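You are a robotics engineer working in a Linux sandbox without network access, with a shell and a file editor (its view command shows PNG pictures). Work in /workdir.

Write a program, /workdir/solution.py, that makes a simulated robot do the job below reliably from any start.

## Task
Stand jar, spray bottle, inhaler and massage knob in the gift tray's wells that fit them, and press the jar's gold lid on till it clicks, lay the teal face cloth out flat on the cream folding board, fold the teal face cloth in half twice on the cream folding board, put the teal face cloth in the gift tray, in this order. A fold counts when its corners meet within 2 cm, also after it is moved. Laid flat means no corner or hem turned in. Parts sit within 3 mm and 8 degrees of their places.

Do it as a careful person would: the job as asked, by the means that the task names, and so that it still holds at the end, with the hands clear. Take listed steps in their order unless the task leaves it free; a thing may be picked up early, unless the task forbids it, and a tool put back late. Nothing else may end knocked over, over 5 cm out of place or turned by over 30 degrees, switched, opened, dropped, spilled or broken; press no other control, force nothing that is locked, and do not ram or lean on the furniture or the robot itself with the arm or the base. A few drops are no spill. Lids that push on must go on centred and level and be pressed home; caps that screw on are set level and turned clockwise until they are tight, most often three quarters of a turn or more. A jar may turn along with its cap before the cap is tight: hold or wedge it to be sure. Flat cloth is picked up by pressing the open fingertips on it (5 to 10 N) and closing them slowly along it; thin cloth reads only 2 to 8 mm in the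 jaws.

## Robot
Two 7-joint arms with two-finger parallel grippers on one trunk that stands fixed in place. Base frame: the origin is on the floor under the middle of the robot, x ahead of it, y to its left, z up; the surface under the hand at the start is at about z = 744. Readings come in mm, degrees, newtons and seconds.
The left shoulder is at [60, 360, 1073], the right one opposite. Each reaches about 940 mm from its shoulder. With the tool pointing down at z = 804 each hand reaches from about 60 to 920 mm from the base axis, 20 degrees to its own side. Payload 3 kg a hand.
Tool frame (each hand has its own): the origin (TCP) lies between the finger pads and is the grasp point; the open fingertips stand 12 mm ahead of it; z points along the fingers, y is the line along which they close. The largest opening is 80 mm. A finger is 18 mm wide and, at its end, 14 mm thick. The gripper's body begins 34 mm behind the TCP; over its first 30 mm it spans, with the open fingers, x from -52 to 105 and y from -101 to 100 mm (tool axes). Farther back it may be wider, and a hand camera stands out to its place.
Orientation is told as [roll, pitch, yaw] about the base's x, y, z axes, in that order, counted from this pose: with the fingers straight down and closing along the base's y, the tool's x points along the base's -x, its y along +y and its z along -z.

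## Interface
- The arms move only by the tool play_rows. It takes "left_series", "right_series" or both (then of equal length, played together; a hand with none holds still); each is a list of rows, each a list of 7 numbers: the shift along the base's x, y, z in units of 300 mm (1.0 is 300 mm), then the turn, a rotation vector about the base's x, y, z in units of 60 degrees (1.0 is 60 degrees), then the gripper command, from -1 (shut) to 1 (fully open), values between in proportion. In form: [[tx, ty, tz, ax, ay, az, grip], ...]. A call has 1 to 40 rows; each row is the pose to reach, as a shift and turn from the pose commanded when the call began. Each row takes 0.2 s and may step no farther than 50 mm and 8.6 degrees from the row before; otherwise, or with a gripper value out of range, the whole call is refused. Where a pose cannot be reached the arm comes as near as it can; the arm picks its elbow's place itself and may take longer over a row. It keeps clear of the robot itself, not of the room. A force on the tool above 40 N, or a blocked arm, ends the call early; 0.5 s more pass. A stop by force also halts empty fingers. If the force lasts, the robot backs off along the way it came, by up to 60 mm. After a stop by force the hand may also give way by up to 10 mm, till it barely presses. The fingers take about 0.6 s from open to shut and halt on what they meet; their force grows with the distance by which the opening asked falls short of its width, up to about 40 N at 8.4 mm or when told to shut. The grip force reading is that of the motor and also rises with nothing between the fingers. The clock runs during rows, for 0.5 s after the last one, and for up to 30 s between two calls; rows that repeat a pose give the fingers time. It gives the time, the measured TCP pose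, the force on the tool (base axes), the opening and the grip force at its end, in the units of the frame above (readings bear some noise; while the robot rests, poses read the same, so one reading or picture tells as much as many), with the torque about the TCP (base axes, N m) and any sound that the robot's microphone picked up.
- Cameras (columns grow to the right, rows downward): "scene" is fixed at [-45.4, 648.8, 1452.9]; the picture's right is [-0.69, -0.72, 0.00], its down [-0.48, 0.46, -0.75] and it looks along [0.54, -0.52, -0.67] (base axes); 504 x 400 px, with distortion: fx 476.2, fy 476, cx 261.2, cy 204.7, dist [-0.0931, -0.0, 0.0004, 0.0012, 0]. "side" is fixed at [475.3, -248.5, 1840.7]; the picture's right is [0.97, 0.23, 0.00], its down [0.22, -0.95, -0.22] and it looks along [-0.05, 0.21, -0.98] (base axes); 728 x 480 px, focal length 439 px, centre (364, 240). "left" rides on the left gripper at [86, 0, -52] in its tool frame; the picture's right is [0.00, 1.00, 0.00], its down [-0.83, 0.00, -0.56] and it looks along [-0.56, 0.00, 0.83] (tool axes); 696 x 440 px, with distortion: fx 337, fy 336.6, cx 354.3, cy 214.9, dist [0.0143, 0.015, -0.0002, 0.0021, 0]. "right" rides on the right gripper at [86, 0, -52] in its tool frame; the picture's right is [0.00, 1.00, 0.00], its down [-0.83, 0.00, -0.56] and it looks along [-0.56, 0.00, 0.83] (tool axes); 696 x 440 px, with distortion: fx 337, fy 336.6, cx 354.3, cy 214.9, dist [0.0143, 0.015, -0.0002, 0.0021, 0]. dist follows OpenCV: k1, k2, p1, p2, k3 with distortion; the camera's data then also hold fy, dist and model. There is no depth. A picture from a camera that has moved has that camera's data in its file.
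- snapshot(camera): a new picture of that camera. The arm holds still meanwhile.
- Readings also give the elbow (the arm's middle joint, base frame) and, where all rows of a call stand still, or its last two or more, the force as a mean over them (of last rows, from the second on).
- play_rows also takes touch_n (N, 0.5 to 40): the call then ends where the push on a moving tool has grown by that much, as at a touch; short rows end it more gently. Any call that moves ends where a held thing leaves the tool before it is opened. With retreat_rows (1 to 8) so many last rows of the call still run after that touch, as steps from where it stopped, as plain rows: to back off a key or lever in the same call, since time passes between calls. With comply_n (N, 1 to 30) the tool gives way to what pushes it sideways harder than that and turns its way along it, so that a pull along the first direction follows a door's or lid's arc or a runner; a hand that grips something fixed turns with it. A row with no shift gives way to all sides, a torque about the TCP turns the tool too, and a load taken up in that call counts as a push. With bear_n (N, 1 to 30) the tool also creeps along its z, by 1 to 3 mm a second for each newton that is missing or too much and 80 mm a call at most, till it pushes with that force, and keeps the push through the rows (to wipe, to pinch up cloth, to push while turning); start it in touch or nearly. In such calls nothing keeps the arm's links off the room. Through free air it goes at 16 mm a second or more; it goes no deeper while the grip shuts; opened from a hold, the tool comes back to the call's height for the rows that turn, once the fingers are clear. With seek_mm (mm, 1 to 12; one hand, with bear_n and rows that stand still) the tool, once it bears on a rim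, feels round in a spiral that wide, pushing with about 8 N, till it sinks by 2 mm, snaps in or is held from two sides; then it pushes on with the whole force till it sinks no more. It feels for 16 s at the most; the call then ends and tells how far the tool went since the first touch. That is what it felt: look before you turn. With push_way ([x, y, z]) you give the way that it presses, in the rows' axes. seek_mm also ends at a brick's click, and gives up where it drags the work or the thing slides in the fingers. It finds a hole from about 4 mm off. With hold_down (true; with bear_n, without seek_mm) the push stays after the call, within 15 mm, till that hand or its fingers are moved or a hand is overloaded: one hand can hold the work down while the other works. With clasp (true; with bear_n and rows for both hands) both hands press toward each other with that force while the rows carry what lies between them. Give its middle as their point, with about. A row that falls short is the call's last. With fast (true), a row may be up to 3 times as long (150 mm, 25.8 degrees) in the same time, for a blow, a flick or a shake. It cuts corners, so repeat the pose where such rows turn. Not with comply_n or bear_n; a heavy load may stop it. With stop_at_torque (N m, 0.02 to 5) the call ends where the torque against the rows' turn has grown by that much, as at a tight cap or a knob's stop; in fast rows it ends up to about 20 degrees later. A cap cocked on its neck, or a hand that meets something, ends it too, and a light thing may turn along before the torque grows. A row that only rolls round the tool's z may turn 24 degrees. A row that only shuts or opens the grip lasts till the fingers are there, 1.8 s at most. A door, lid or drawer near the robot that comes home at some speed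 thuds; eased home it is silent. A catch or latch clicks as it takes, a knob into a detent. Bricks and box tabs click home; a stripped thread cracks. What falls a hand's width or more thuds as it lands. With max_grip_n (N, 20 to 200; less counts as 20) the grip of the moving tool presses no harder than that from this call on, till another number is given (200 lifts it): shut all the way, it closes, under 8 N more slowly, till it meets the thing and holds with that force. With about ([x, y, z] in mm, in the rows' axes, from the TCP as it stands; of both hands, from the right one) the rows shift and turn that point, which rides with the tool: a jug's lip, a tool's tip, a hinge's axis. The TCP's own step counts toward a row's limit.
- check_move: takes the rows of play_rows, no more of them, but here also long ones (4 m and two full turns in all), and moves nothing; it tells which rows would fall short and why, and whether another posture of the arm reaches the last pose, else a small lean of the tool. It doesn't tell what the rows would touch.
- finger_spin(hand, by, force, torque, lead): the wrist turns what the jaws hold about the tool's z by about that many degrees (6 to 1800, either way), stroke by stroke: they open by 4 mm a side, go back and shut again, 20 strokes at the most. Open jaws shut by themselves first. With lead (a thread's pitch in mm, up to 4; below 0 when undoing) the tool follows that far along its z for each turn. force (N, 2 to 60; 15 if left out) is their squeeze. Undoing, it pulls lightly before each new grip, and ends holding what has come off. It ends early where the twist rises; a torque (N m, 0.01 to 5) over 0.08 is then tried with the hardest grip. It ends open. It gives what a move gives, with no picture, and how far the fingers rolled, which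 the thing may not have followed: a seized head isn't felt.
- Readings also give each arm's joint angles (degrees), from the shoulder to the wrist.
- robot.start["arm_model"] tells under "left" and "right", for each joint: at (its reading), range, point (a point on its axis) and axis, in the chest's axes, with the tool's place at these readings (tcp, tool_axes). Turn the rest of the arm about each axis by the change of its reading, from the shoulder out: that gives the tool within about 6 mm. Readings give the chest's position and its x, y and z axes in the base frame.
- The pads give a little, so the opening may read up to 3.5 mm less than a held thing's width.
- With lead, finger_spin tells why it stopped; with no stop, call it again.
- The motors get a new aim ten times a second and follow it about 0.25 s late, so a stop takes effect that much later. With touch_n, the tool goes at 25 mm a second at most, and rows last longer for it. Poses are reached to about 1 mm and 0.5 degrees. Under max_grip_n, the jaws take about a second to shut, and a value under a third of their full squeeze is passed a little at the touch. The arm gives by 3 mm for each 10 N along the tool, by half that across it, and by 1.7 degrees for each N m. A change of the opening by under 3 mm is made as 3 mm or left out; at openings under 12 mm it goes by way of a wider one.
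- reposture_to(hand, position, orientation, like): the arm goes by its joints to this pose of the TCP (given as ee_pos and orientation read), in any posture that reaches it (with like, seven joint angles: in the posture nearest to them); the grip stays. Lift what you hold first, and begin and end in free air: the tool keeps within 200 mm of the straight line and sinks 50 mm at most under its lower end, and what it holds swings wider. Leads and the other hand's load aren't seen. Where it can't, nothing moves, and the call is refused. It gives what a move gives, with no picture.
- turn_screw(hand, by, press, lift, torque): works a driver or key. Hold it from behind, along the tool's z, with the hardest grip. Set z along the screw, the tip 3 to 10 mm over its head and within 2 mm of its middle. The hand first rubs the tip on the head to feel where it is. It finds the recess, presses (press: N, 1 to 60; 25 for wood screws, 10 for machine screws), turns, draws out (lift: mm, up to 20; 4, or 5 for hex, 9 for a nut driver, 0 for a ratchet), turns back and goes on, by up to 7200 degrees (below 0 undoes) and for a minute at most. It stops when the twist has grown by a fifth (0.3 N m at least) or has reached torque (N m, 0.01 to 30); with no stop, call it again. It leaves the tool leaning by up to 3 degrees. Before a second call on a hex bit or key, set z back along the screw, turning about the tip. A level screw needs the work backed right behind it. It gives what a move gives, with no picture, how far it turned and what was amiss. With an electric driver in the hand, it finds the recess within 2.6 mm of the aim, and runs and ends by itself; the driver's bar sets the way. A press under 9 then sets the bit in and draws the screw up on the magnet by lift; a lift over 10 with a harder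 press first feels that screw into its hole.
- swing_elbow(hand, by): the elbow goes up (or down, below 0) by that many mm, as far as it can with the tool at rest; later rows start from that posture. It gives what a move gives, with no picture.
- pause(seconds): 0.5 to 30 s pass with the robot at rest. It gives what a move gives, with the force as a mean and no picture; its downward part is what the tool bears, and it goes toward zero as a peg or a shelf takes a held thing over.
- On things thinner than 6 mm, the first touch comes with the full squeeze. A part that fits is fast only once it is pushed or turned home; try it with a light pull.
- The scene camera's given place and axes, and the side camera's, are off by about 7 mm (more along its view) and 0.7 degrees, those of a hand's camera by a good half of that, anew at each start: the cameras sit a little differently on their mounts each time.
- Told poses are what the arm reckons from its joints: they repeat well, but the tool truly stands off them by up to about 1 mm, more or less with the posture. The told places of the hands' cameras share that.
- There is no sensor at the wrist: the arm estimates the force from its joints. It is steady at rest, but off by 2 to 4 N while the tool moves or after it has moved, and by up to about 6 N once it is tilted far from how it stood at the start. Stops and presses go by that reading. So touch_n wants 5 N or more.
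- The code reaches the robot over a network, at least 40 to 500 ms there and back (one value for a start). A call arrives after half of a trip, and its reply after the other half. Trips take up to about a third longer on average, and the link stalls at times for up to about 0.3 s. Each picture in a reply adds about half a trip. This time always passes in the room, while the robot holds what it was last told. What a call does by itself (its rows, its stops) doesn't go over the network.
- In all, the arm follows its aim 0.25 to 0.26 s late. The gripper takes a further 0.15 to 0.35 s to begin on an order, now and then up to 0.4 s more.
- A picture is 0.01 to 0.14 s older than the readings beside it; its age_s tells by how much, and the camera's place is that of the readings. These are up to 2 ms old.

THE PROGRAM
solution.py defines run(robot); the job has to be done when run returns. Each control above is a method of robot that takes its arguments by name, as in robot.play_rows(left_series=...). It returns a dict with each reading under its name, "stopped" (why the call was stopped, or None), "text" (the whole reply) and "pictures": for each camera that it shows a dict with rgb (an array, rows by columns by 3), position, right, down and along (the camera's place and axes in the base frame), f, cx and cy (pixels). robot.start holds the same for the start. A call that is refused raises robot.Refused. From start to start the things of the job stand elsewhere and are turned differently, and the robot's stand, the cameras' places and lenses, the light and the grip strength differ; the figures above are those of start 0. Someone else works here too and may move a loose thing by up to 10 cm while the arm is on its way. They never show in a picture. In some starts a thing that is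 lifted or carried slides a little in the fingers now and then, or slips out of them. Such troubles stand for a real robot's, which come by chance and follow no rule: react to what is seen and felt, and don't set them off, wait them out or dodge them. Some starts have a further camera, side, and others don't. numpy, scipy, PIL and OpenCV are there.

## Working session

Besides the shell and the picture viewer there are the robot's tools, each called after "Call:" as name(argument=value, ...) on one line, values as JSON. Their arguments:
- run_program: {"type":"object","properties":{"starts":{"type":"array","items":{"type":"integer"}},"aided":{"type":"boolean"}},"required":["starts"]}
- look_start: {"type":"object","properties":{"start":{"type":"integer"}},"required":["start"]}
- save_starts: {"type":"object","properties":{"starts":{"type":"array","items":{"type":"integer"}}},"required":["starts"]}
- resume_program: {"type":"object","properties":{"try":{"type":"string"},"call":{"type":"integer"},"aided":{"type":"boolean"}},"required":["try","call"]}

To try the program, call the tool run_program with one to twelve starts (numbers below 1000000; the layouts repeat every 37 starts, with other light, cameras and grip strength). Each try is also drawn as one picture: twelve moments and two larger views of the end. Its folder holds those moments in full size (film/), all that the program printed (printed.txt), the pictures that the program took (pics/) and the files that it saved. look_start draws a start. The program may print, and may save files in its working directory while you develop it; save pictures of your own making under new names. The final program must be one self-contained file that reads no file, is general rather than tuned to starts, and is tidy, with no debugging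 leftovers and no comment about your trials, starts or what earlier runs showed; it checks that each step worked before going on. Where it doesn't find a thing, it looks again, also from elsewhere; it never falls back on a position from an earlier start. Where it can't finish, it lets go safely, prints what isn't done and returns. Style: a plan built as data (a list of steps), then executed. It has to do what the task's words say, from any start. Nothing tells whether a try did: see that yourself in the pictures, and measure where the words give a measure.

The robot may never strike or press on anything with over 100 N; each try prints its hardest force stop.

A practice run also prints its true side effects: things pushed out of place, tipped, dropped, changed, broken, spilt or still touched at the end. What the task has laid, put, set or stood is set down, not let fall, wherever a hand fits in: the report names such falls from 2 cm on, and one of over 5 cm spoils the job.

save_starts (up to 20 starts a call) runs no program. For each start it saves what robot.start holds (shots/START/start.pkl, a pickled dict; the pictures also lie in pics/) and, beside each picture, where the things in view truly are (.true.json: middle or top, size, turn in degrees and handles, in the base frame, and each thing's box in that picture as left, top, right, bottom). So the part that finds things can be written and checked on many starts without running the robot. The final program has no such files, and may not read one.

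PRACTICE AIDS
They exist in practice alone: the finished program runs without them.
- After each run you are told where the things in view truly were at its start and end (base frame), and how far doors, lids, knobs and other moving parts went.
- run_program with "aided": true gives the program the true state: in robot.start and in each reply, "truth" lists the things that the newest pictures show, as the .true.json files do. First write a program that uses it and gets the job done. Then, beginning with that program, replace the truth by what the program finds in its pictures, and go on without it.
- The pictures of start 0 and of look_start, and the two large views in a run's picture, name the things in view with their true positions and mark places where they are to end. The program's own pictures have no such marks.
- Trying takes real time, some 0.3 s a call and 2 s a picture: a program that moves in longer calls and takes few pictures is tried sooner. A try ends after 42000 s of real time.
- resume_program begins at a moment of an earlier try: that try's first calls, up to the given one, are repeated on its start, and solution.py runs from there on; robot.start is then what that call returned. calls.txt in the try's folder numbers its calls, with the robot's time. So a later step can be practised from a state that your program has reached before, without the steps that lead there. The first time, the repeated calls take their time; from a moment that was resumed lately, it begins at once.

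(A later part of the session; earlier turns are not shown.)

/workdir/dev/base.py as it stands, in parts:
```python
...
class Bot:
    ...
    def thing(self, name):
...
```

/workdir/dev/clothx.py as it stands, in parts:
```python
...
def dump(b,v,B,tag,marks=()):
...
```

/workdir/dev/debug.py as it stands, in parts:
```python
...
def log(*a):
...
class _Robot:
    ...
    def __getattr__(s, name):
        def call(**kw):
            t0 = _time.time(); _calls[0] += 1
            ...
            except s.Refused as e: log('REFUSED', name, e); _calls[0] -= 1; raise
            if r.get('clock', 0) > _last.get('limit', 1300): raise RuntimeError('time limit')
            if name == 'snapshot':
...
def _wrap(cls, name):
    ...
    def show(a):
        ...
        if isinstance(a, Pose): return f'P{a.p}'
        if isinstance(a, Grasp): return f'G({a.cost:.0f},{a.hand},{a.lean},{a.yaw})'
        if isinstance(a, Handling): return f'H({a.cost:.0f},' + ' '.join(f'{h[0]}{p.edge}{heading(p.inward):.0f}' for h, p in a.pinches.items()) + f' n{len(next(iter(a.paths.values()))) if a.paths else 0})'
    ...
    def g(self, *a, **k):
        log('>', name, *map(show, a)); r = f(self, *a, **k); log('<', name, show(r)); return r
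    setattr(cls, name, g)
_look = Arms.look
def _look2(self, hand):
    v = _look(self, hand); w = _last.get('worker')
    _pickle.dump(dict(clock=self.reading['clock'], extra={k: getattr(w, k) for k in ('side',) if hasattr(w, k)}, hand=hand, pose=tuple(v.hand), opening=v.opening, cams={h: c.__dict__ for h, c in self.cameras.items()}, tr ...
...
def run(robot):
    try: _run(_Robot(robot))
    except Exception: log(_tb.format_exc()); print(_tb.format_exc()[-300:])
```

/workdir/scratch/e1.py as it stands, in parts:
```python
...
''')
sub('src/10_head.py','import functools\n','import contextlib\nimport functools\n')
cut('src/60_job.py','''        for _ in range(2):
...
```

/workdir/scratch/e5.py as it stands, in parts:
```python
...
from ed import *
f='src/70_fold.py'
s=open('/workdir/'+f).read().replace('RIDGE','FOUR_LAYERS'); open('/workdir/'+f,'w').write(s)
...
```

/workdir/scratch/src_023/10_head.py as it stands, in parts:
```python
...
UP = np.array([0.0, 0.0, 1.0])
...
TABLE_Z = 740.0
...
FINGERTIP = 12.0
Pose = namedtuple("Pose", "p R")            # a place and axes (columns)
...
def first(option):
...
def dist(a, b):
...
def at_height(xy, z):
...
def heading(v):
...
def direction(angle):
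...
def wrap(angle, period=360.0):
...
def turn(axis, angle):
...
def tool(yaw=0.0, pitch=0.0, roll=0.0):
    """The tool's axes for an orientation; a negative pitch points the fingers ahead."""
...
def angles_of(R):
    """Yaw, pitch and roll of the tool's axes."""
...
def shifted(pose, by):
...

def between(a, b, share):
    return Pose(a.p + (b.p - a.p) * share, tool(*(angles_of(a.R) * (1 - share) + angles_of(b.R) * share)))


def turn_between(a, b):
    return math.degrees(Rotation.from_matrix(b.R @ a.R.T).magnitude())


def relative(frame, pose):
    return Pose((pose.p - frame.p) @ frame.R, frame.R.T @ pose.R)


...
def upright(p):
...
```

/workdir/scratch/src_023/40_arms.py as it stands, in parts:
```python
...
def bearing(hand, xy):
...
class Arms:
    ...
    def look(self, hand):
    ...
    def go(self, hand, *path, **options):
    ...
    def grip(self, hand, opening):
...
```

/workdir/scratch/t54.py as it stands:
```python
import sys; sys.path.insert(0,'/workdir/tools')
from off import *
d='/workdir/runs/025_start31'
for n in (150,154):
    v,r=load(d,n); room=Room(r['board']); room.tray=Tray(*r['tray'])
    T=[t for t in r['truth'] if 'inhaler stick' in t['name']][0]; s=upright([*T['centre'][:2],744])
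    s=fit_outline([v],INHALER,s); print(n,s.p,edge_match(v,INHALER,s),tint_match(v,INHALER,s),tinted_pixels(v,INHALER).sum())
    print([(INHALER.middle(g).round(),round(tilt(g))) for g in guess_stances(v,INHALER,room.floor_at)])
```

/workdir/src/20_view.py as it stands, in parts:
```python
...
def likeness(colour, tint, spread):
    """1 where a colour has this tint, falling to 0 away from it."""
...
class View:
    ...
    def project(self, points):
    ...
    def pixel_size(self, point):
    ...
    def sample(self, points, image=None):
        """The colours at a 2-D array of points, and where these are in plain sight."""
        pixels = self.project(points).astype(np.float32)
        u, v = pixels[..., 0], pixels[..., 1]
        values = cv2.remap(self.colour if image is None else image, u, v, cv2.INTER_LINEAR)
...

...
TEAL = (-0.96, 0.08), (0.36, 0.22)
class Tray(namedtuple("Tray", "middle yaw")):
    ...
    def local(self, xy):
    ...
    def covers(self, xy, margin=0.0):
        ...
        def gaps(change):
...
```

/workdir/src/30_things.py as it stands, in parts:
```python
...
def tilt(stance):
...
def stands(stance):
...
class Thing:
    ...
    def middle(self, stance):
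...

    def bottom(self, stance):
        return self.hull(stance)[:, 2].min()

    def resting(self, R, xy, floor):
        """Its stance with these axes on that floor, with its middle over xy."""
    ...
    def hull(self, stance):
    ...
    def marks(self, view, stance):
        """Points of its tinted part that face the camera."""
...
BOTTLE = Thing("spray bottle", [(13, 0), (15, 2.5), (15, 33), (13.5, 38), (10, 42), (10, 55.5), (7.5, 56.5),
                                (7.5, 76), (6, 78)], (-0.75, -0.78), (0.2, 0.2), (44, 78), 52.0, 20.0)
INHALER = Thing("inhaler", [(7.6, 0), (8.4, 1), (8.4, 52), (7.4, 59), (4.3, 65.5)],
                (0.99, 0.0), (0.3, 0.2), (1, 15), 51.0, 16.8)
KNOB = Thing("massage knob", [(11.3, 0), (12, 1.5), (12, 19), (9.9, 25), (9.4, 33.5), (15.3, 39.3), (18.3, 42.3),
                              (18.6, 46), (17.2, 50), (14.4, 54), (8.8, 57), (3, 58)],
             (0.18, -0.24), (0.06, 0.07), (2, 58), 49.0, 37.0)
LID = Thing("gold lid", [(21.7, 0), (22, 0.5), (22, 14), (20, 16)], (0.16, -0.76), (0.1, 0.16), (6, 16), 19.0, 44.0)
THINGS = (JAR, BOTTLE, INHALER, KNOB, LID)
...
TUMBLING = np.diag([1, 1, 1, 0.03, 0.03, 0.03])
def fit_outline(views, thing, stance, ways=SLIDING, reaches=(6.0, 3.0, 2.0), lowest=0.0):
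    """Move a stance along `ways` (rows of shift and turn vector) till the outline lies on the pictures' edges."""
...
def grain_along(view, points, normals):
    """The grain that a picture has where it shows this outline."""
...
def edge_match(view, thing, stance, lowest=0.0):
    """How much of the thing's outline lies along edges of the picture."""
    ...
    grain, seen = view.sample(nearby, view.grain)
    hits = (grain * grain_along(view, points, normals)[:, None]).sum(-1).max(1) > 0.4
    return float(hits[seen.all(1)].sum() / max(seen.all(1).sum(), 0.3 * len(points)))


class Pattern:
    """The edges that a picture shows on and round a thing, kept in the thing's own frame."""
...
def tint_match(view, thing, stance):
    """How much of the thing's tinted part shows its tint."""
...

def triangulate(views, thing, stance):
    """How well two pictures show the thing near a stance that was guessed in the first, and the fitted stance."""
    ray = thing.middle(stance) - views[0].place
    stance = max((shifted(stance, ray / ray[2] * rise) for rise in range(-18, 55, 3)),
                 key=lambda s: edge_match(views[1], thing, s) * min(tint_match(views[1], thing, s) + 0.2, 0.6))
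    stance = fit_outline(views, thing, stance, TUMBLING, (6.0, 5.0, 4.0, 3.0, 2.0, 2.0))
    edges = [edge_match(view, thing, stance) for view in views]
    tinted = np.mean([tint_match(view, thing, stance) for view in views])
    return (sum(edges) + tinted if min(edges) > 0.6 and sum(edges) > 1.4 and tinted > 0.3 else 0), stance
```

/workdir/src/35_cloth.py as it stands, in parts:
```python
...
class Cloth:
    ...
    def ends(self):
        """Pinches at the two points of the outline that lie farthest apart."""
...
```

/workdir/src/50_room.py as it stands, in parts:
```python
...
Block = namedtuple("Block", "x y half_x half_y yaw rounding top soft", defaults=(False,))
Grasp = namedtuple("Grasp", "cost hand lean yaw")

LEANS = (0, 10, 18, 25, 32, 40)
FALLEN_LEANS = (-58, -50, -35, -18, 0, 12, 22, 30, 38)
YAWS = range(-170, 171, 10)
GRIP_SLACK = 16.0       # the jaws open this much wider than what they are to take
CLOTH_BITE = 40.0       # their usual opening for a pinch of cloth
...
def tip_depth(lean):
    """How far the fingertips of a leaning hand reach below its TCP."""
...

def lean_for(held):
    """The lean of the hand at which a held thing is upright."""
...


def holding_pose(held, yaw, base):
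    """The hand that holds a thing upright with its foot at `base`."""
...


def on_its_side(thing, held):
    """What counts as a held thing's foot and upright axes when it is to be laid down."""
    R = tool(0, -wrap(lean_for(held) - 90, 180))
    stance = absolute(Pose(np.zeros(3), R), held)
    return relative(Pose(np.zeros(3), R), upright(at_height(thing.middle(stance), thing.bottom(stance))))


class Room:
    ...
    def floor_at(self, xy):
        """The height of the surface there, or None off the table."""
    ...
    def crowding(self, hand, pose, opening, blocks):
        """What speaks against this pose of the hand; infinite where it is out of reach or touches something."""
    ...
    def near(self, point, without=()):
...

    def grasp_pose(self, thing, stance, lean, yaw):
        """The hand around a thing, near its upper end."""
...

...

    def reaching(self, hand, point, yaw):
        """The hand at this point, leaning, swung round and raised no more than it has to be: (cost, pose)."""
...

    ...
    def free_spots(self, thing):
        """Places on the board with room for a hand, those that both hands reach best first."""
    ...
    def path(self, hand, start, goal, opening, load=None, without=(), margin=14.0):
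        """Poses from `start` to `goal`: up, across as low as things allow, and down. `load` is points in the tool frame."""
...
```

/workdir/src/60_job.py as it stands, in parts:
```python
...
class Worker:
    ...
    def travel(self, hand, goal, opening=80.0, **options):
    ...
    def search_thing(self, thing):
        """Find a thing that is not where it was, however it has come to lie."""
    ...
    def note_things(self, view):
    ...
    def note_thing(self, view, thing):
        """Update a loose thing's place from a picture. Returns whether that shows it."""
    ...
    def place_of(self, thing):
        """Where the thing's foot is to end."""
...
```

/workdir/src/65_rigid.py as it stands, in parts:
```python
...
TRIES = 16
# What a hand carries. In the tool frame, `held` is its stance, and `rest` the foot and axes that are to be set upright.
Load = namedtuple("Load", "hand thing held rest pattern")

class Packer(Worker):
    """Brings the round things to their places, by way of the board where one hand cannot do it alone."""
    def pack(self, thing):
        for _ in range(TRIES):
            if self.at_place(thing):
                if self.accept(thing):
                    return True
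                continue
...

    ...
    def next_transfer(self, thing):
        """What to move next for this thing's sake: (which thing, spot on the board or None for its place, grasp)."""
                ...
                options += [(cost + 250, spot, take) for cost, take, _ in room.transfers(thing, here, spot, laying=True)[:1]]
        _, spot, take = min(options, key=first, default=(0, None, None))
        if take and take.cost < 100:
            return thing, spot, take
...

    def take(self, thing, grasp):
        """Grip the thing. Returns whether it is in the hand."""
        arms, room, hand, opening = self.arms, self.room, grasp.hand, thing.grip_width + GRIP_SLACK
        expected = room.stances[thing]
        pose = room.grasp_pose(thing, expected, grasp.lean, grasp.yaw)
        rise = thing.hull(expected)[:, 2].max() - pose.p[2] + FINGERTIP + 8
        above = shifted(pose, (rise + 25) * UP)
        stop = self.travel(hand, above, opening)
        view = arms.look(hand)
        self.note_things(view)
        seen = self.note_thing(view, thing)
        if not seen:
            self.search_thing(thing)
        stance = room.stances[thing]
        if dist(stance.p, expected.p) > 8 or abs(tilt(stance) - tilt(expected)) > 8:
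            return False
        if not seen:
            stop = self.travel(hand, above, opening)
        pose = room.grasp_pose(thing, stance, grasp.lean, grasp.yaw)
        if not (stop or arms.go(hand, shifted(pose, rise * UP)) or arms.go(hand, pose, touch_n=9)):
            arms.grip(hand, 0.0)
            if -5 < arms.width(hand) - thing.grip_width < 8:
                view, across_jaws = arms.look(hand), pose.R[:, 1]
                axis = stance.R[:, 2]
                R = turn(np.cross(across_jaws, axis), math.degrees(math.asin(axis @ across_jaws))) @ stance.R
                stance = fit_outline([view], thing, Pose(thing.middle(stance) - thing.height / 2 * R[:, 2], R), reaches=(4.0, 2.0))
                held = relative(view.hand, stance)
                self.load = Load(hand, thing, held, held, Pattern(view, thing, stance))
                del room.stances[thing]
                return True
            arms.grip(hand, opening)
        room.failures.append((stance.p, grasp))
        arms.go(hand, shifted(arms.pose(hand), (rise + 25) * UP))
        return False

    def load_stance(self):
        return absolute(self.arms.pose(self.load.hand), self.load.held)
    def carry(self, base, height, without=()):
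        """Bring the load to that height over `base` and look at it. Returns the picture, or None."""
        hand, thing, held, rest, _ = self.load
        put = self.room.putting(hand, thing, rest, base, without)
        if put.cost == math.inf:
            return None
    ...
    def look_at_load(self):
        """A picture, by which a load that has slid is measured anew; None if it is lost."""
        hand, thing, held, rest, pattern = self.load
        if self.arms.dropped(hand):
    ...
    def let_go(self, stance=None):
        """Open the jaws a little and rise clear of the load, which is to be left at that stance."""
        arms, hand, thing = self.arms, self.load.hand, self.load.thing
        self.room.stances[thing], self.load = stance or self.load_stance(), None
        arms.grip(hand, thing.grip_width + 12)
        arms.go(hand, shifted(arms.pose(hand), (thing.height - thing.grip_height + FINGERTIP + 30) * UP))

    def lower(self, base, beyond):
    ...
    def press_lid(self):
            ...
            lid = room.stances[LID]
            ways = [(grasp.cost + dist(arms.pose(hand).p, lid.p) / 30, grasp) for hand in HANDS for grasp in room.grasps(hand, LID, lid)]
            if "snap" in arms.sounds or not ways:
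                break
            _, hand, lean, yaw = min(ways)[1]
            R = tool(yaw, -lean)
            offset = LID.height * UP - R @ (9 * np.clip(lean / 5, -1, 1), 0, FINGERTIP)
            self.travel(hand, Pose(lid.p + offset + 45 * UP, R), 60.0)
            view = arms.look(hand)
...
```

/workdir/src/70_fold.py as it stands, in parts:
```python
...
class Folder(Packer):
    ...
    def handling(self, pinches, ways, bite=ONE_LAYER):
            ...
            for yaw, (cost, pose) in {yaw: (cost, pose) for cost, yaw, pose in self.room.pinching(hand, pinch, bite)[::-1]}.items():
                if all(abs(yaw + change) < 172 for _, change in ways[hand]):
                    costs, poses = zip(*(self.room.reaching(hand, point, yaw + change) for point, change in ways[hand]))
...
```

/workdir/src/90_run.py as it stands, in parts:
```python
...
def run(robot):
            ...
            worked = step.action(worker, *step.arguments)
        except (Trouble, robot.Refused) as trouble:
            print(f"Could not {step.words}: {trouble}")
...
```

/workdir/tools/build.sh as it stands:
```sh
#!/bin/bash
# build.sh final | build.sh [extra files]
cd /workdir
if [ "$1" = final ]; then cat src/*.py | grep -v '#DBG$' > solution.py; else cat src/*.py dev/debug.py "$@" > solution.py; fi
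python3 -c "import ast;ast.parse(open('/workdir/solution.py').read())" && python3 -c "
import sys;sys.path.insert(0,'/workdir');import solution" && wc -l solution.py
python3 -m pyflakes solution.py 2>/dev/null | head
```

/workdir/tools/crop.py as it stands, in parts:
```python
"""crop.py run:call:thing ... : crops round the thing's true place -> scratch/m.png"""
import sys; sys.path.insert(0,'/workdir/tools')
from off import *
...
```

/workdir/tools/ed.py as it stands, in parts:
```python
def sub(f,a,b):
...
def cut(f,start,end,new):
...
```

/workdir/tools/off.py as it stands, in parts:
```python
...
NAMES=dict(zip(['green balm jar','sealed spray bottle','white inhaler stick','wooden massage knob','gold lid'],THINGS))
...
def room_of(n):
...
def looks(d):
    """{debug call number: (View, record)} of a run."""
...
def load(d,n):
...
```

```bash
cd /workdir; cat > scratch/t55.py <<'E'
import sys; sys.path.insert(0,'/workdir/tools')
from off import *
out={t.name:[] for t in THINGS}
for d in sorted(glob.glob('/workdir/runs/025_start*')+glob.glob('/workdir/runs/023_start*')):
    L=looks(d); ns=list(L)[6:70:2]
    for n in ns:
        try: v,r=load(d,n)
        except Exception as e: continue
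        for T in r['truth'] or []:
            th=NAMES.get(T['name'])
            if th is None: continue
            z=T['centre'][2]-th.height/2
            if not (738<z<746 or (th is LID and 772<z<776)): continue
            s=upright([*T['centre'][:2],z])
            if dist(v.place,s.p)>420: continue
            s=fit_outline([v],th,s,reaches=(3.,2.))
            e=edge_match(v,th,s)
            if e<0.85: continue
            m=th.marks(v,s)
            if len(m)<5: continue
            val,seen=v.sample(m[None])
            if seen.sum()<0.6*len(m): continue
            val=val[seen]
            intray=Tray(*r['tray']).covers(s.p) if r['tray'] else False
            out[th.name].append((int(d.split('start')[1]),n,intray,tint_match(v,th,s),*np.median(val,0),*np.percentile(val[:,0],[80])))
pickle.dump(out,open('/workdir/scratch/tints.pkl','wb'))
for k,a in out.items():
    a=np.array(a,float); 
    for it in (0,1):
        b=a[a[:,2]==it]
        if len(b): print(k,it,len(b),'match',np.percentile(b[:,3],[0,5,50]),'r',np.percentile(b[:,4],[0,5,50,95,100]),'b',np.percentile(b[:,5],[0,5,50,95,100]),'L',np.percentile(b[:,6],[0,50,100]))
E
time python3 scratch/t55.py; python3 tools/crop.py 025_start31:150,154:inhaler
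```

```text
jar 0 50 match [0.  0.  0.7] r [-0.46 -0.05  0.02  0.02  0.03] b [-0.45 -0.44 -0.41 -0.25 -0.15] L [-1.17 -0.47 -0.11]
jar 1 74 match [0.   0.65 0.71] r [-0.06  0.01  0.02  0.02  0.17] b [-0.83 -0.43 -0.42 -0.38 -0.37] L [-0.7  -0.28  0.01]
spray bottle 0 31 match [0.77 0.79 0.89] r [-0.8  -0.78 -0.76 -0.73 -0.7 ] b [-0.82 -0.82 -0.8  -0.77 -0.74] L [-0.73 -0.59 -0.42]
spray bottle 1 92 match [0.77 0.78 0.83] r [-0.76 -0.75 -0.72 -0.7  -0.68] b [-0.82 -0.8  -0.78 -0.75 -0.73] L [-0.69 -0.53 -0.36]
inhaler 0 63 match [0.78 0.88 0.99] r [0.63 0.73 0.92 1.03 1.06] b [-0.07 -0.06 -0.    0.03  0.03] L [-1.58 -1.25 -0.76]
inhaler 1 16 match [0. 0. 0.] r [0.01 0.02 0.25 1.09 1.1 ] b [-0.38 -0.37 -0.03  0.03  0.03] L [-1.49 -0.81 -0.01]
massage knob 0 57 match [0.95 0.95 0.99] r [0.16 0.16 0.18 0.19 0.2 ] b [-0.27 -0.26 -0.24 -0.23 -0.23] L [-1.02 -0.54 -0.25]
massage knob 1 15 match [0.89 0.91 0.99] r [0.16 0.16 0.16 0.17 0.17] b [-0.25 -0.25 -0.23 -0.23 -0.22] L [-0.44 -0.3  -0.16]
gold lid 0 109 match [0.37 0.8  0.96] r [0.05 0.13 0.16 0.17 0.2 ] b [-0.88 -0.84 -0.79 -0.59 -0.51] L [-1.11 -0.74 -0.08]
gold lid 1 30 match [0.27 0.66 0.95] r [0.1  0.13 0.16 0.17 0.27] b [-0.94 -0.83 -0.81 -0.62 -0.57] L [-1.02 -0.66 -0.03]
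real	1m3.242s
user	1m0.814s
sys	0m1.679s
```

View /workdir/scratch/m.png

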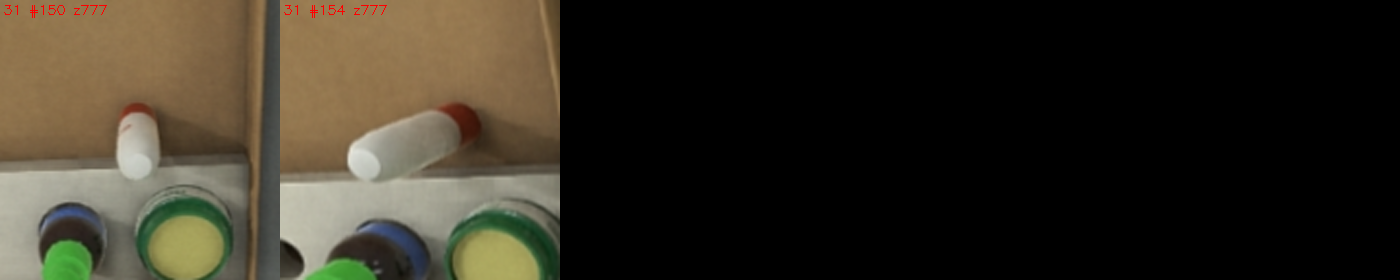

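```bash
cd /workdir; cat >> scratch/t54.py <<'E'
    m=INHALER.marks(v,s); val,seen=v.sample(m[None]); print(np.percentile(val[seen],[10,50,90],axis=0)); print(v.sample(m[None],v.rgb.astype(np.float32))[0].mean((0,1)))
E
python3 scratch/t54.py; python3 - <<'E'
import pickle,numpy as np
np.set_printoptions(precision=2,suppress=True,linewidth=200)
a=np.array(pickle.load(open('/workdir/scratch/tints.pkl','rb'))['inhaler'],float)
print(a[a[:,2]==1]); 
E
```

```text
150 [ 695.46 -247.97  744.  ] 1.0 0.0 0
[]
[[ 26.    77.     1.     0.     0.03   0.03  -0.01   0.22]
 [  3.   120.     1.     0.11   0.01   0.    -0.37   0.36]
 [  5.   178.     1.     0.     0.08   0.01  -0.59   0.27]
 [ 13.    93.     1.     0.11   0.08   0.03  -0.21   0.46]
 [ 13.   134.     1.     0.33   0.42  -0.06  -1.14   0.58]
 [ 18.    94.     1.     0.     0.03   0.02  -0.05   0.22]
 [ 22.   125.     1.     0.     0.04   0.02  -0.17   0.28]
 [ 22.   200.     1.     0.     0.08   0.01  -0.44   0.21]
 [ 26.   125.     1.     0.67   0.92  -0.29  -1.11   0.97]
 [ 26.   129.     1.     0.12   1.09  -0.32  -1.25   1.14]
 [ 26.   139.     1.     0.     0.95  -0.37  -1.49   1.04]
 [ 26.   156.     1.     0.61   0.92  -0.3   -1.03   0.98]
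 [ 26.   171.     1.     0.     0.02   0.03  -0.03   0.15]
 [ 31.   156.     1.     0.13   1.1   -0.34  -1.34   1.21]
 [ 31.   174.     1.     0.     0.69  -0.36  -1.33   0.72]
 [ 31.   178.     1.     0.     0.93  -0.38  -1.49   1.11]]Traceback (most recent call last):
  File "/workdir/scratch/t54.py", line 9, in <module>
    m=INHALER.marks(v,s); val,seen=v.sample(m[None]); print(np.percentile(val[seen],[10,50,90],axis=0)); print(v.sample(m[None],v.rgb.astype(np.float32))[0].mean((0,1)))
                                   ~~~~~~~~^^^^^^^^^
  File "/workdir/src/20_view.py", line 81, in sample
    values = cv2.remap(self.colour if image is None else image, u, v, cv2.INTER_LINEAR)
cv2.error: OpenCV(4.12.0) /io/opencv/modules/imgproc/src/imgwarp.cpp:1703: error: (-215:Assertion failed) !_map1.empty() in function 'remap'
```

```bash
cd /workdir; cp -r src scratch/src_bak26; python3 - <<'E'
import sys; sys.path.insert(0,'tools')
from ed import *
f='src/30_things.py'
sub(f,"(0.99, 0.0), (0.3, 0.2), (1, 15)","(0.95, -0.15), (0.27, 0.25), (1, 15)")
sub(f,'''    def bottom(self, stance):''','''    def width_at(self, height):
        """Its width under a finger at that height."""
        return 2 * np.interp(height + np.linspace(-8, 8, 9), *self.profile.T[::-1]).max()

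    def bottom(self, stance):''')
sub(f,'''    hits = (grain * grain_along(view, points, normals)[:, None]).sum(-1).max(1) > 0.4
    return float(hits[seen.all(1)].sum() / max(seen.all(1).sum(), 0.3 * len(points)))
''','''    hits = (grain * grain_along(view, points, normals)[:, None]).sum(-1).max(1) > 0.4
    bare = likeness(view.sample((points - 3 * normals * view.pixel_size(stance.p))[None])[0][0], *TEAL) < 0.5
    counted = seen.all(1) & bare
    return float(hits[counted].sum() / max(counted.sum(), 0.3 * len(points), 0.5 * seen.all(1).sum()))
''')
cut(f,'def triangulate(',None,'''def triangulate(views, thing, stance):
    """How well two pictures show the thing near a stance that was guessed in the first, and the fitted stance."""
    def rated(fitted, bonus):
        edges = [edge_match(view, thing, fitted) for view in views]
        tinted = np.mean([tint_match(view, thing, fitted) for view in views])
        return (sum(edges) + tinted + bonus if min(edges) > 0.6 and sum(edges) > 1.4 and tinted > 0.3 else 0), fitted

    ray = thing.middle(stance) - views[0].place
    stance = max((shifted(stance, ray / ray[2] * rise) for rise in range(-18, 55, 3)),
                 key=lambda s: edge_match(views[1], thing, s) * min(tint_match(views[1], thing, s) + 0.2, 0.6))
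    reaches = (6.0, 5.0, 4.0, 3.0, 2.0, 2.0)
    stance = fit_outline(views, thing, stance, TUMBLING, reaches)
    found = [rated(stance, 0)]
    if tilt(stance) < 35:       # a slight tilt is hard to tell from above, and rarer than none
        level = upright(thing.middle(stance) - thing.height / 2 * UP)
        found.append(rated(fit_outline(views, thing, level, TUMBLING[:3], reaches), 0.15))
    return max(found, key=first)
''')
f='src/10_head.py'
sub(f,'''    return Pose(a.p + (b.p - a.p) * share, tool(*(angles_of(a.R) * (1 - share) + angles_of(b.R) * share)))


def turn_between(a, b):
    return math.degrees(Rotation.from_matrix(b.R @ a.R.T).magnitude())
''','''    return Pose(a.p + (b.p - a.p) * share, tool(*(angles_of(a.R) + change_of_angles(a, b) * share)))


def change_of_angles(a, b):
    """The way from one orientation to another; it leads through the yaw of 180 only where both lie close to that."""
    change = angles_of(b.R) - angles_of(a.R)
    return np.where(np.abs(change) > 345, wrap(change), change)


def turn_between(a, b):
    return max(math.degrees(Rotation.from_matrix(b.R @ a.R.T).magnitude()), np.abs(change_of_angles(a, b)).max())
''')
E
cat tools/ed.py; grep -n "turn_between" src/*.py
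```

```text
def sub(f,a,b):
    f='/workdir/'+f; s=open(f).read(); assert s.count(a)>=1,(f,a[:60]); open(f,'w').write(s.replace(a,b,1))
def cut(f,start,end,new):
    f='/workdir/'+f; s=open(f).read(); i=s.index(start); j=s.index(end,i) if end else len(s); open(f,'w').write(s[:i]+new+s[j:])
src/10_head.py:135:def turn_between(a, b):
src/40_arms.py:114:                end = next((i for i in range(done + 1, end) if turn_between(self.pose(hand), track[i][0]) > 160), end)
src/40_arms.py:124:                if short and (dist(here.p, aim.p) > 3 or turn_between(here, aim) > 2):
src/40_arms.py:126:                if end < count and (dist(here.p, ahead.p) > 49 or turn_between(here, ahead) > 8.5):
src/40_arms.py:136:        lengths = np.max([[max(dist(a.p, b.p) / step, turn_between(a, b) / 7.0, 1e-4) for a, b in zip(path, path[1:])]
src/50_room.py:185:        count = max(math.ceil(dist(start.p[:2], goal.p[:2]) / 15), math.ceil(turn_between(start, goal) / 5), 1)
src/50_room.py:201:            if dist(pose.p, path[-1].p) > 0.5 or turn_between(pose, path[-1]) > 0.2:
```

```bash
cd /workdir; python3 - <<'E'
import sys; sys.path.insert(0,'tools')
from ed import *
f='src/10_head.py'
cut(f,'def between(a, b, share):','def relative(','''def between(a, b, share):
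    return Pose(a.p + (b.p - a.p) * share, tool(*(angles_of(a.R) * (1 - share) + angles_of(b.R) * share)))


def turn_between(a, b):
    """The turn from one pose to another, by a way that does not lead through the yaw of 180."""
    return max(math.degrees(Rotation.from_matrix(b.R @ a.R.T).magnitude()), *np.abs(angles_of(b.R) - angles_of(a.R)))


''')
f='src/50_room.py'
sub(f,'''Grasp = namedtuple("Grasp", "cost hand lean yaw")
''','''Grasp = namedtuple("Grasp", "cost hand pose width opening")
Putting = namedtuple("Putting", "cost yaw")
''')
sub(f,'''YAWS = range(-170, 171, 10)
''','''MOST_YAW = 172
YAWS = range(-170, 171, 10)
''')
sub(f,'''    R = tool(0, -wrap(lean_for(held) - 90, 180))
''','''    R = tool() if by_its_ends(held) else tool(0, -wrap(lean_for(held) - 90, 180))
''')
sub(f,'''def holding_pose(''','''def by_its_ends(held):
    return abs(held.R[1, 2]) > 0.7


def holding_pose(''')
cut(f,'    def grasp_pose(','    def reaching(','''    def usual_holds(self, thing, stance):
        """Poses of the hand round a thing's upper end: (cost, pose, width, opening)."""
        axis, widths = stance.R[:, 2], (thing.grip_width, thing.grip_width + GRIP_SLACK)
        if tilt(stance) < 20:
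            for lean, yaw in itertools.product(LEANS, YAWS):
                yield 0.5 * lean, Pose(stance.p + (thing.grip_height - FINGERTIP + tip_depth(lean)) * axis, tool(yaw, -lean)), *widths
            return
        height = min(thing.grip_height, thing.height + 2)
        point = stance.p + (height if tilt(stance) < 120 else thing.height - height) * axis
        for lean, yaw in itertools.product(FALLEN_LEANS, yaws_along(heading(axis)) if tilt(stance) < 160 else YAWS):
            lowest = max(self.floor_at(point[:2] + 22 * direction(yaw + side)) or TABLE_Z for side in (-90, 90))
            yield 0.5 * abs(lean), Pose(at_height(point, max(point[2], lowest + 3 + tip_depth(lean))), tool(yaw, -lean)), *widths

    def awkward_holds(self, thing, stance):
        """Other poses of the hand, for a thing in a tight place: anywhere along it, askew, or by its ends."""
        axis = stance.R[:, 2]
        if not 20 < tilt(stance) < 160:
            ways = [(0, thing.height - 4 if axis[2] > 0 else 4, yaw, 0) for yaw in YAWS]
        else:
            ways = [(abs(skew) + 40 * abs(share - 0.5), share * thing.height, yaw, skew) for share in (0.15, 0.33, 0.5, 0.67, 0.85)
                    for skew in (0, -22, 22) for yaw in yaws_along(heading(axis) + skew)]
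        holds = [(cost, stance.p + height * axis, yaw, thing.width_at(height), abs(skew) / 2) for cost, height, yaw, skew in ways]
        if abs(axis[2]) < 0.25:
            holds += [(25, thing.middle(stance), yaw, thing.height, 0) for yaw in yaws_along(heading(axis) + 90)]
        for (cost, point, yaw, width, extra), lean, high, slack in itertools.product(holds, FALLEN_LEANS, (0, 1), (GRIP_SLACK, 7)):
            if width + extra + 6 < 80:
                pose = Pose(point + high * (tip_depth(lean) - 4) * UP, tool(yaw, -lean))
                yield 30 + cost + 0.5 * abs(lean) + 10 * high - 2 * (slack - GRIP_SLACK), pose, width, min(width + extra + slack, 80)

    def grasps(self, hand, thing, stance, without=(), awkward=False):
        """The best way to hold the thing for each slant that it may have between the fingers."""
        blocks, best = self.near(stance.p, (thing, *without)), {}
        for cost, pose, width, opening in (self.awkward_holds if awkward else self.usual_holds)(thing, stance):
            slant = round(lean_for(relative(pose, stance)) / 3)
            cost += 0.05 * abs(angles_of(pose.R)[0] - bearing(hand, stance.p))
            cost += sum(80 for other in self.failures if other.hand == hand and dist(other.pose.p, pose.p) < 10 and turn_between(other.pose, pose) < 22)
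            least = best[slant].cost if slant in best else math.inf
            if cost < least and (cost := cost + self.crowding(hand, pose, round(opening), blocks)) < least:
                best[slant] = Grasp(cost, hand, pose, width, opening)
        return list(best.values())

    def putting(self, hand, held, base, opening, without=()):
        """The best way to stand a held thing at `base`; its cost is infinite if there is none."""
        blocks = self.near(base, without)
        if by_its_ends(held) or not -80 < lean_for(held) < 50:
            return Putting(math.inf, 0)
        return min(Putting(self.crowding(hand, holding_pose(held, yaw, base), round(opening), blocks)
                           + 0.05 * abs(yaw - bearing(hand, base)), yaw) for yaw in YAWS)

    def transfers(self, thing, stance, goal, without=(), laying=False, awkward=False):
        """The ways for one hand to stand, or lay, the thing at `goal`: (cost, taking, putting), the best first."""
        found = []
        for hand in HANDS:
            for take in self.grasps(hand, thing, stance, awkward=awkward):
                held = relative(take.pose, stance)
                rest = on_its_side(thing, held) if laying else held
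                put = self.putting(hand, rest, goal, take.opening, (thing, *without))
                if put.cost < math.inf:
                    found.append((take.cost + put.cost + 0.5 * abs(lean_for(rest)), take, put))
        return sorted(found, key=first)

''')
sub(f,'''def lean_for(held):''','''def yaws_along(angle):
    return [np.clip(wrap(angle + side), -MOST_YAW, MOST_YAW) for side in (0, 180)]


def lean_for(held):''')
sub('src/70_fold.py',"abs(yaw + change) < 172 for","max(abs(yaw), abs(yaw + change)) < MOST_YAW for")
f='src/65_rigid.py'
sub(f,'''"hand thing held rest pattern")''','''"hand thing held rest pattern opening")''')
sub(f,'''        for _ in range(TRIES):
            if self.at_place''','''        for _ in range(TRIES):
            if thing not in self.room.stances:
                self.search_thing(thing)
            if self.at_place''')
sub(f,'''        _, spot, take = min(options, key=first, default=(0, None, None))
''','''        if min(options, key=first, default=[math.inf])[0] > 450:
            for spot, laying in itertools.product(room.free_spots(thing)[:2], (False,) if stands(here) else (False, True)):
                options += [(cost + 250 + 100 * laying, spot, take) for cost, take, _ in room.transfers(thing, here, spot, (), laying, True)[:1]]
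        _, spot, take = min(options, key=first, default=(0, None, None))
''')
cut(f,'    def take(','    def load_stance','''    def take(self, thing, grasp):
        """Grip the thing. Returns whether it is in the hand."""
        arms, room, (_, hand, pose, width, opening) = self.arms, self.room, grasp
        expected = room.stances[thing]
        rise = thing.hull(expected)[:, 2].max() - pose.p[2] + FINGERTIP + 8
        above = shifted(pose, (rise + 25) * UP)
        stop = self.travel(hand, above, opening)
        view = arms.look(hand)
        self.note_things(view)
        seen = self.note_thing(view, thing)
        if not seen:
            self.search_thing(thing)
        stance = room.stances[thing]
        if dist(stance.p, expected.p) > 8 or stance.R[:, 2] @ expected.R[:, 2] < 0.99:
            return False
        if not seen:
            stop = self.travel(hand, above, opening)
        height = (pose.p - expected.p) @ expected.R[:, 2]
        pose = shifted(pose, stance.p - expected.p + height * (stance.R - expected.R)[:, 2])
        if not (stop or arms.go(hand, shifted(pose, rise * UP)) or arms.go(hand, pose, touch_n=9)):
            arms.grip(hand, 0.0)
            if -5 < arms.width(hand) - width < 8:
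                view, across_jaws, axis = arms.look(hand), pose.R[:, 1], stance.R[:, 2]
                skew = wrap(math.degrees(math.asin(np.clip(axis @ across_jaws, -1, 1))), 90)
                R = turn(np.cross(across_jaws, axis), skew) @ stance.R
                stance = fit_outline([view], thing, Pose(thing.middle(stance) - thing.height / 2 * R[:, 2], R), reaches=(4.0, 2.0))
                held = relative(view.hand, stance)
                self.load = Load(hand, thing, held, held, Pattern(view, thing, stance), opening)
                del room.stances[thing]
                return True
            arms.grip(hand, opening)
        room.failures.append(grasp)
        arms.go(hand, shifted(arms.pose(hand), (rise + 25) * UP))
        return False

''')
sub(f,'''        hand, thing, held, rest, _ = self.load
        put = self.room.putting(hand, thing, rest, base, without)
''','''        hand, thing, held, rest, _, opening = self.load
        put = self.room.putting(hand, rest, base, opening, without)
''')
sub(f,"hand, thing, held, rest, pattern = self.load","hand, thing, held, rest, pattern, _ = self.load")
sub(f,'''        arms, hand, thing = self.arms, self.load.hand, self.load.thing
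        self.room.stances[thing], self.load = stance or self.load_stance(), None
        arms.grip(hand, thing.grip_width + 12)
        arms.go(hand, shifted(arms.pose(hand), (thing.height - thing.grip_height + FINGERTIP + 30) * UP))
''','''        arms, (hand, thing, *_, opening) = self.arms, self.load
        stance = self.room.stances[thing] = stance or self.load_stance()
        self.load = None
        arms.grip(hand, opening - 4)
        here = arms.pose(hand)
        arms.go(hand, Pose(at_height(here.p, max(thing.hull(stance)[:, 2].max(), here.p[2] - 20) + FINGERTIP + 30), here.R))
''')
sub(f,'''            ways = [(grasp.cost + dist(arms.pose(hand).p, lid.p) / 30, grasp) for hand in HANDS for grasp in room.grasps(hand, LID, lid)]
            if "snap" in arms.sounds or not ways:
                break
            _, hand, lean, yaw = min(ways)[1]
            R = tool(yaw, -lean)
            offset = LID.height * UP - R @ (9 * np.clip(lean / 5, -1, 1), 0, FINGERTIP)
''','''            ways = [(grasp.cost + dist(arms.pose(hand).p, lid.p) / 30, hand, grasp.pose.R)
                    for hand in HANDS for grasp in room.grasps(hand, LID, lid)]
            if "snap" in arms.sounds or not ways:
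                break
            _, hand, R = min(ways, key=first)
            offset = LID.height * UP - R @ (9 * np.clip(-angles_of(R)[1] / 5, -1, 1), 0, FINGERTIP)
''')
sub('src/20_view.py','''        pixels = self.project(points).astype(np.float32)
        u, v''','''        pixels = self.project(points).astype(np.float32)
        u, v''')
sub('src/90_run.py',"except (Trouble, robot.Refused) as trouble:","except Exception as trouble:")
sub('dev/debug.py',"return f'G({a.cost:.0f},{a.hand},{a.lean},{a.yaw})'","return f'G({a.cost:.0f},{a.hand},{angles_of(a.pose.R)[:2].round()},w{a.width:.0f}/{a.opening:.0f})'")
sub('dev/debug.py',"raise RuntimeError('time limit')","raise KeyboardInterrupt('time limit')")
sub('dev/debug.py',"except Exception: log","except BaseException: log")
sub('dev/debug.py',"        log('>', name, *map(show, a)); r = f(self, *a, **k); log('<', name, show(r)); return r","""        log('>', name, *map(show, a))
        try: r = f(self, *a, **k)
        except Trouble: raise
        except Exception: log('EXC', _tb.format_exc()[-600:]); raise
        log('<', name, show(r)); return r""")
E
grep -n "grasp_pose\|\.lean\|\.yaw" src/6*.py | grep -v tray; grep -h "^examine [1-9]" runs/025_start{4,7,33}/log.txt | tail -0; for s in 4 7 33; do grep "^examine [1-9]" runs/025_start$s/log.txt | tail -1; done
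```

```text
src/65_rigid.py:114:        stop = self.travel(hand, holding_pose(rest, put.yaw, base + height * UP), 0.0, load=thing.hull(held), step=32.0)
examine 2.8978931820867304 [665.3 -81.6 755.5] 93.07971756831978 -24.966246672829367
examine 2.6621498915558877 [ 544.7 -178.8  781.5] 85.65746961695781 -93.33610991497548
examine 2.6336825730288353 [730.1  -1.3 769.3] 49.72892383349973 -92.96536303517124
```

```bash
cd /workdir; cat > scratch/t56.py <<'E'
import sys; sys.path.insert(0,'/workdir/tools')
from off import *
def packer(room,placed):
    w=Packer.__new__(Packer); w.room=room; w.placed=set(placed); w.load=None
    for t in placed: room.stances[t]=upright(w.place_of(t))
    return w
def st(th,mid,tl,hd):
    R=turn(UP,hd)@turn((0,1,0),tl); return Pose(np.array(mid)-th.height/2*R[:,2],R)
def show(w,th):
    t0=time.time()
    try:
        m,spot,g=w.next_transfer(th); r=(m.name,spot,round(g.cost),g.hand,angles_of(g.pose.R).round(),g.pose.p.round(),round(g.width),round(g.opening))
    except Trouble as e: r=None
    return r,round(time.time()-t0,1)
if __name__=='__main__':
  for n,th,placed,s in ((4,INHALER,THINGS[:2],([665.3,-81.6,755.5],93,-25)),(7,LID,THINGS[:4],([544.7,-178.8,781.5],85.7,-93.3)),(33,BOTTLE,THINGS[:1],([730.1,-1.3,769.3],49.7,-93))):
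    d=f'/workdir/runs/025_start{n}'; L=looks(d); v,r=load(d,list(L)[-1])
    room=room_of(n); room.tray=Tray(*r['tray']); w=packer(room,placed); room.stances[th]=st(th,*s)
    print(n,show(w,th))
E
python3 scratch/t56.py
```

```text
4 (('inhaler', array([582.,  55., 744.]), 67, 'left', array([-25.,   0.,   0.]), array([665., -82., 764.]), 17, 33), 6.2)
7 (('gold lid', array([492.,   5., 744.]), 147, 'right', array([87., 18., -0.]), array([ 545., -182.,  792.]), 44, 60), 7.4)
33 (('spray bottle', array([492., 105., 744.]), 54, 'right', array([87.,  0.,  0.]), array([731.,   9., 769.]), 30, 46), 4.4)
```

```bash
cd /workdir; cat > scratch/t57.py <<'E'
import sys; sys.path.insert(0,'/workdir/scratch')
from t56 import *
rng=np.random.default_rng(int(sys.argv[1])); bad=0; N=0; t00=time.time()
while time.time()-t00<500:
    n=int(rng.integers(37)); k=int(rng.integers(5)); th=THINGS[k]
    room=room_of(n); w=packer(room,THINGS[:k]); src=room.stances.pop(th).p[:2]; goal=w.place_of(th)[:2]
    for _ in range(50):
        u=rng.uniform(0,1)**0.5; xy=src+(goal-src)*u+rng.normal(0,45,2)
        fl=room.floor_at(xy)
        if fl is None: continue
        tl=rng.choice([0,90],p=[.25,.75] if th in(BOTTLE,INHALER,KNOB) else [.7,.3])
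        s=th.resting(turn(UP,rng.uniform(0,360))@turn((0,1,0),tl),xy,fl)
        b,a=gaps(th.hull(s)+[0,0,.5],room.blocks())
        if np.maximum(b,a).min()>-0.2: break
    else: continue
    room.stances[th]=s; r,t=show(w,th); N+=1
    if r is None: bad+=1; print(n,th.name,tl,'tray',room.tray.local(xy).round(),'axis',round(wrap(heading(s.R[:,2])-room.tray.yaw)),'board',(xy-room.board).round(),t)
print(N,bad)
E
(OMP_NUM_THREADS=1 OPENBLAS_NUM_THREADS=1 python3 scratch/t57.py 1 > scratch/o1.txt 2>&1 &  OMP_NUM_THREADS=1 OPENBLAS_NUM_THREADS=1 python3 scratch/t57.py 2 > scratch/o2.txt 2>&1; wait); cat scratch/o1.txt scratch/o2.txt | cut -c1-150 | tail -50
```

```text
16 inhaler 90 tray [-126.  150.] axis 81 board [ 207. -201.] 3.6
1 massage knob 90 tray [-340.  192.] axis -179 board [164.  20.] 3.3
33 inhaler 90 tray [-101.  165.] axis 3 board [ 201. -241.] 2.6
21 massage knob 0 tray [-435.  105.] axis 98 board [209.  84.] 2.0
36 inhaler 90 tray [-139.   37.] axis -64 board [  14. -203.] 4.2
21 gold lid 0 tray [-130.   66.] axis 98 board [ 127. -212.] 5.2
21 massage knob 90 tray [ -4. 180.] axis 108 board [ 223. -353.] 2.4
31 spray bottle 90 tray [-17. 194.] axis 7 board [ 220. -299.] 1.7
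25 gold lid 0 tray [72. 34.] axis -89 board [ -31. -269.] 3.2
1 gold lid 0 tray [-297.  168.] axis 91 board [140. -22.] 1.3
5 massage knob 90 tray [-347.  158.] axis 13 board [178. -19.] 1.5
15 spray bottle 90 tray [375. -39.] axis 22 board [154.  12.] 1.6
23 spray bottle 90 tray [-355.  181.] axis 162 board [201.  51.] 2.8
33 gold lid 90 tray [-129.  116.] axis 80 board [ 152. -212.] 4.1
33 massage knob 90 tray [-127.  139.] axis -108 board [ 175. -214.] 2.5
3 spray bottle 90 tray [-341.  292.] axis -9 board [166.  85.] 1.6
17 inhaler 90 tray [-363.  122.] axis 28 board [218.  11.] 1.9
17 gold lid 0 tray [-235.  131.] axis 98 board [ 209. -117.] 1.6
35 massage knob 90 tray [136.  93.] axis 6 board [ 133. -456.] 3.7
22 gold lid 90 tray [-279.  178.] axis 40 board [203. -25.] 2.9
33 inhaler 0 tray [-400.  168.] axis 91 board [209.  58.] 1.7
577 21
8 gold lid 0 tray [-61.  37.] axis 99 board [  17. -278.] 5.8
21 massage knob 90 tray [ 22. 188.] axis 10 board [ 227. -380.] 3.3
1 massage knob 90 tray [-236.  198.] axis -166 board [169. -84.] 2.4
6 inhaler 90 tray [ -5. 105.] axis 19 board [  45. -306.] 2.6
21 inhaler 90 tray [-102.  166.] axis 163 board [ 223. -254.] 2.2
22 gold lid 0 tray [-356.  206.] axis 87 board [228.  53.] 1.3
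33 jar 90 tray [-136.  100.] axis 77 board [ 136. -205.] 3.0
22 jar 0 tray [-229.  193.] axis 87 board [221. -74.] 2.2
34 gold lid 0 tray [-473.  228.] axis 80 board [199. 192.] 1.9
3 spray bottle 90 tray [  2. 163.] axis 12 board [ 130. -280.] 2.1
16 gold lid 0 tray [-143.  101.] axis 93 board [ 160. -181.] 2.7
16 gold lid 0 tray [-41. 163.] axis 93 board [ 216. -286.] 2.8
35 gold lid 0 tray [-140.  109.] axis 91 board [ 153. -180.] 2.8
3 massage knob 90 tray [ 16. 165.] axis -2 board [ 136. -293.] 2.2
34 gold lid 0 tray [-694.  274.] axis 80 board [207. 418.] 1.8
33 inhaler 90 tray [-286.  158.] axis 19 board [197. -56.] 1.9
21 spray bottle 90 tray [ 16. 186.] axis -174 board [ 226. -374.] 2.2
22 spray bottle 90 tray [-127.   98.] axis -82 board [ 132. -181.] 3.2
22 inhaler 90 tray [-19. 116.] axis -10 board [ 155. -288.] 2.0
498 19
```

```bash
cd /workdir; tools/build.sh
```

```text
2227 solution.py
```

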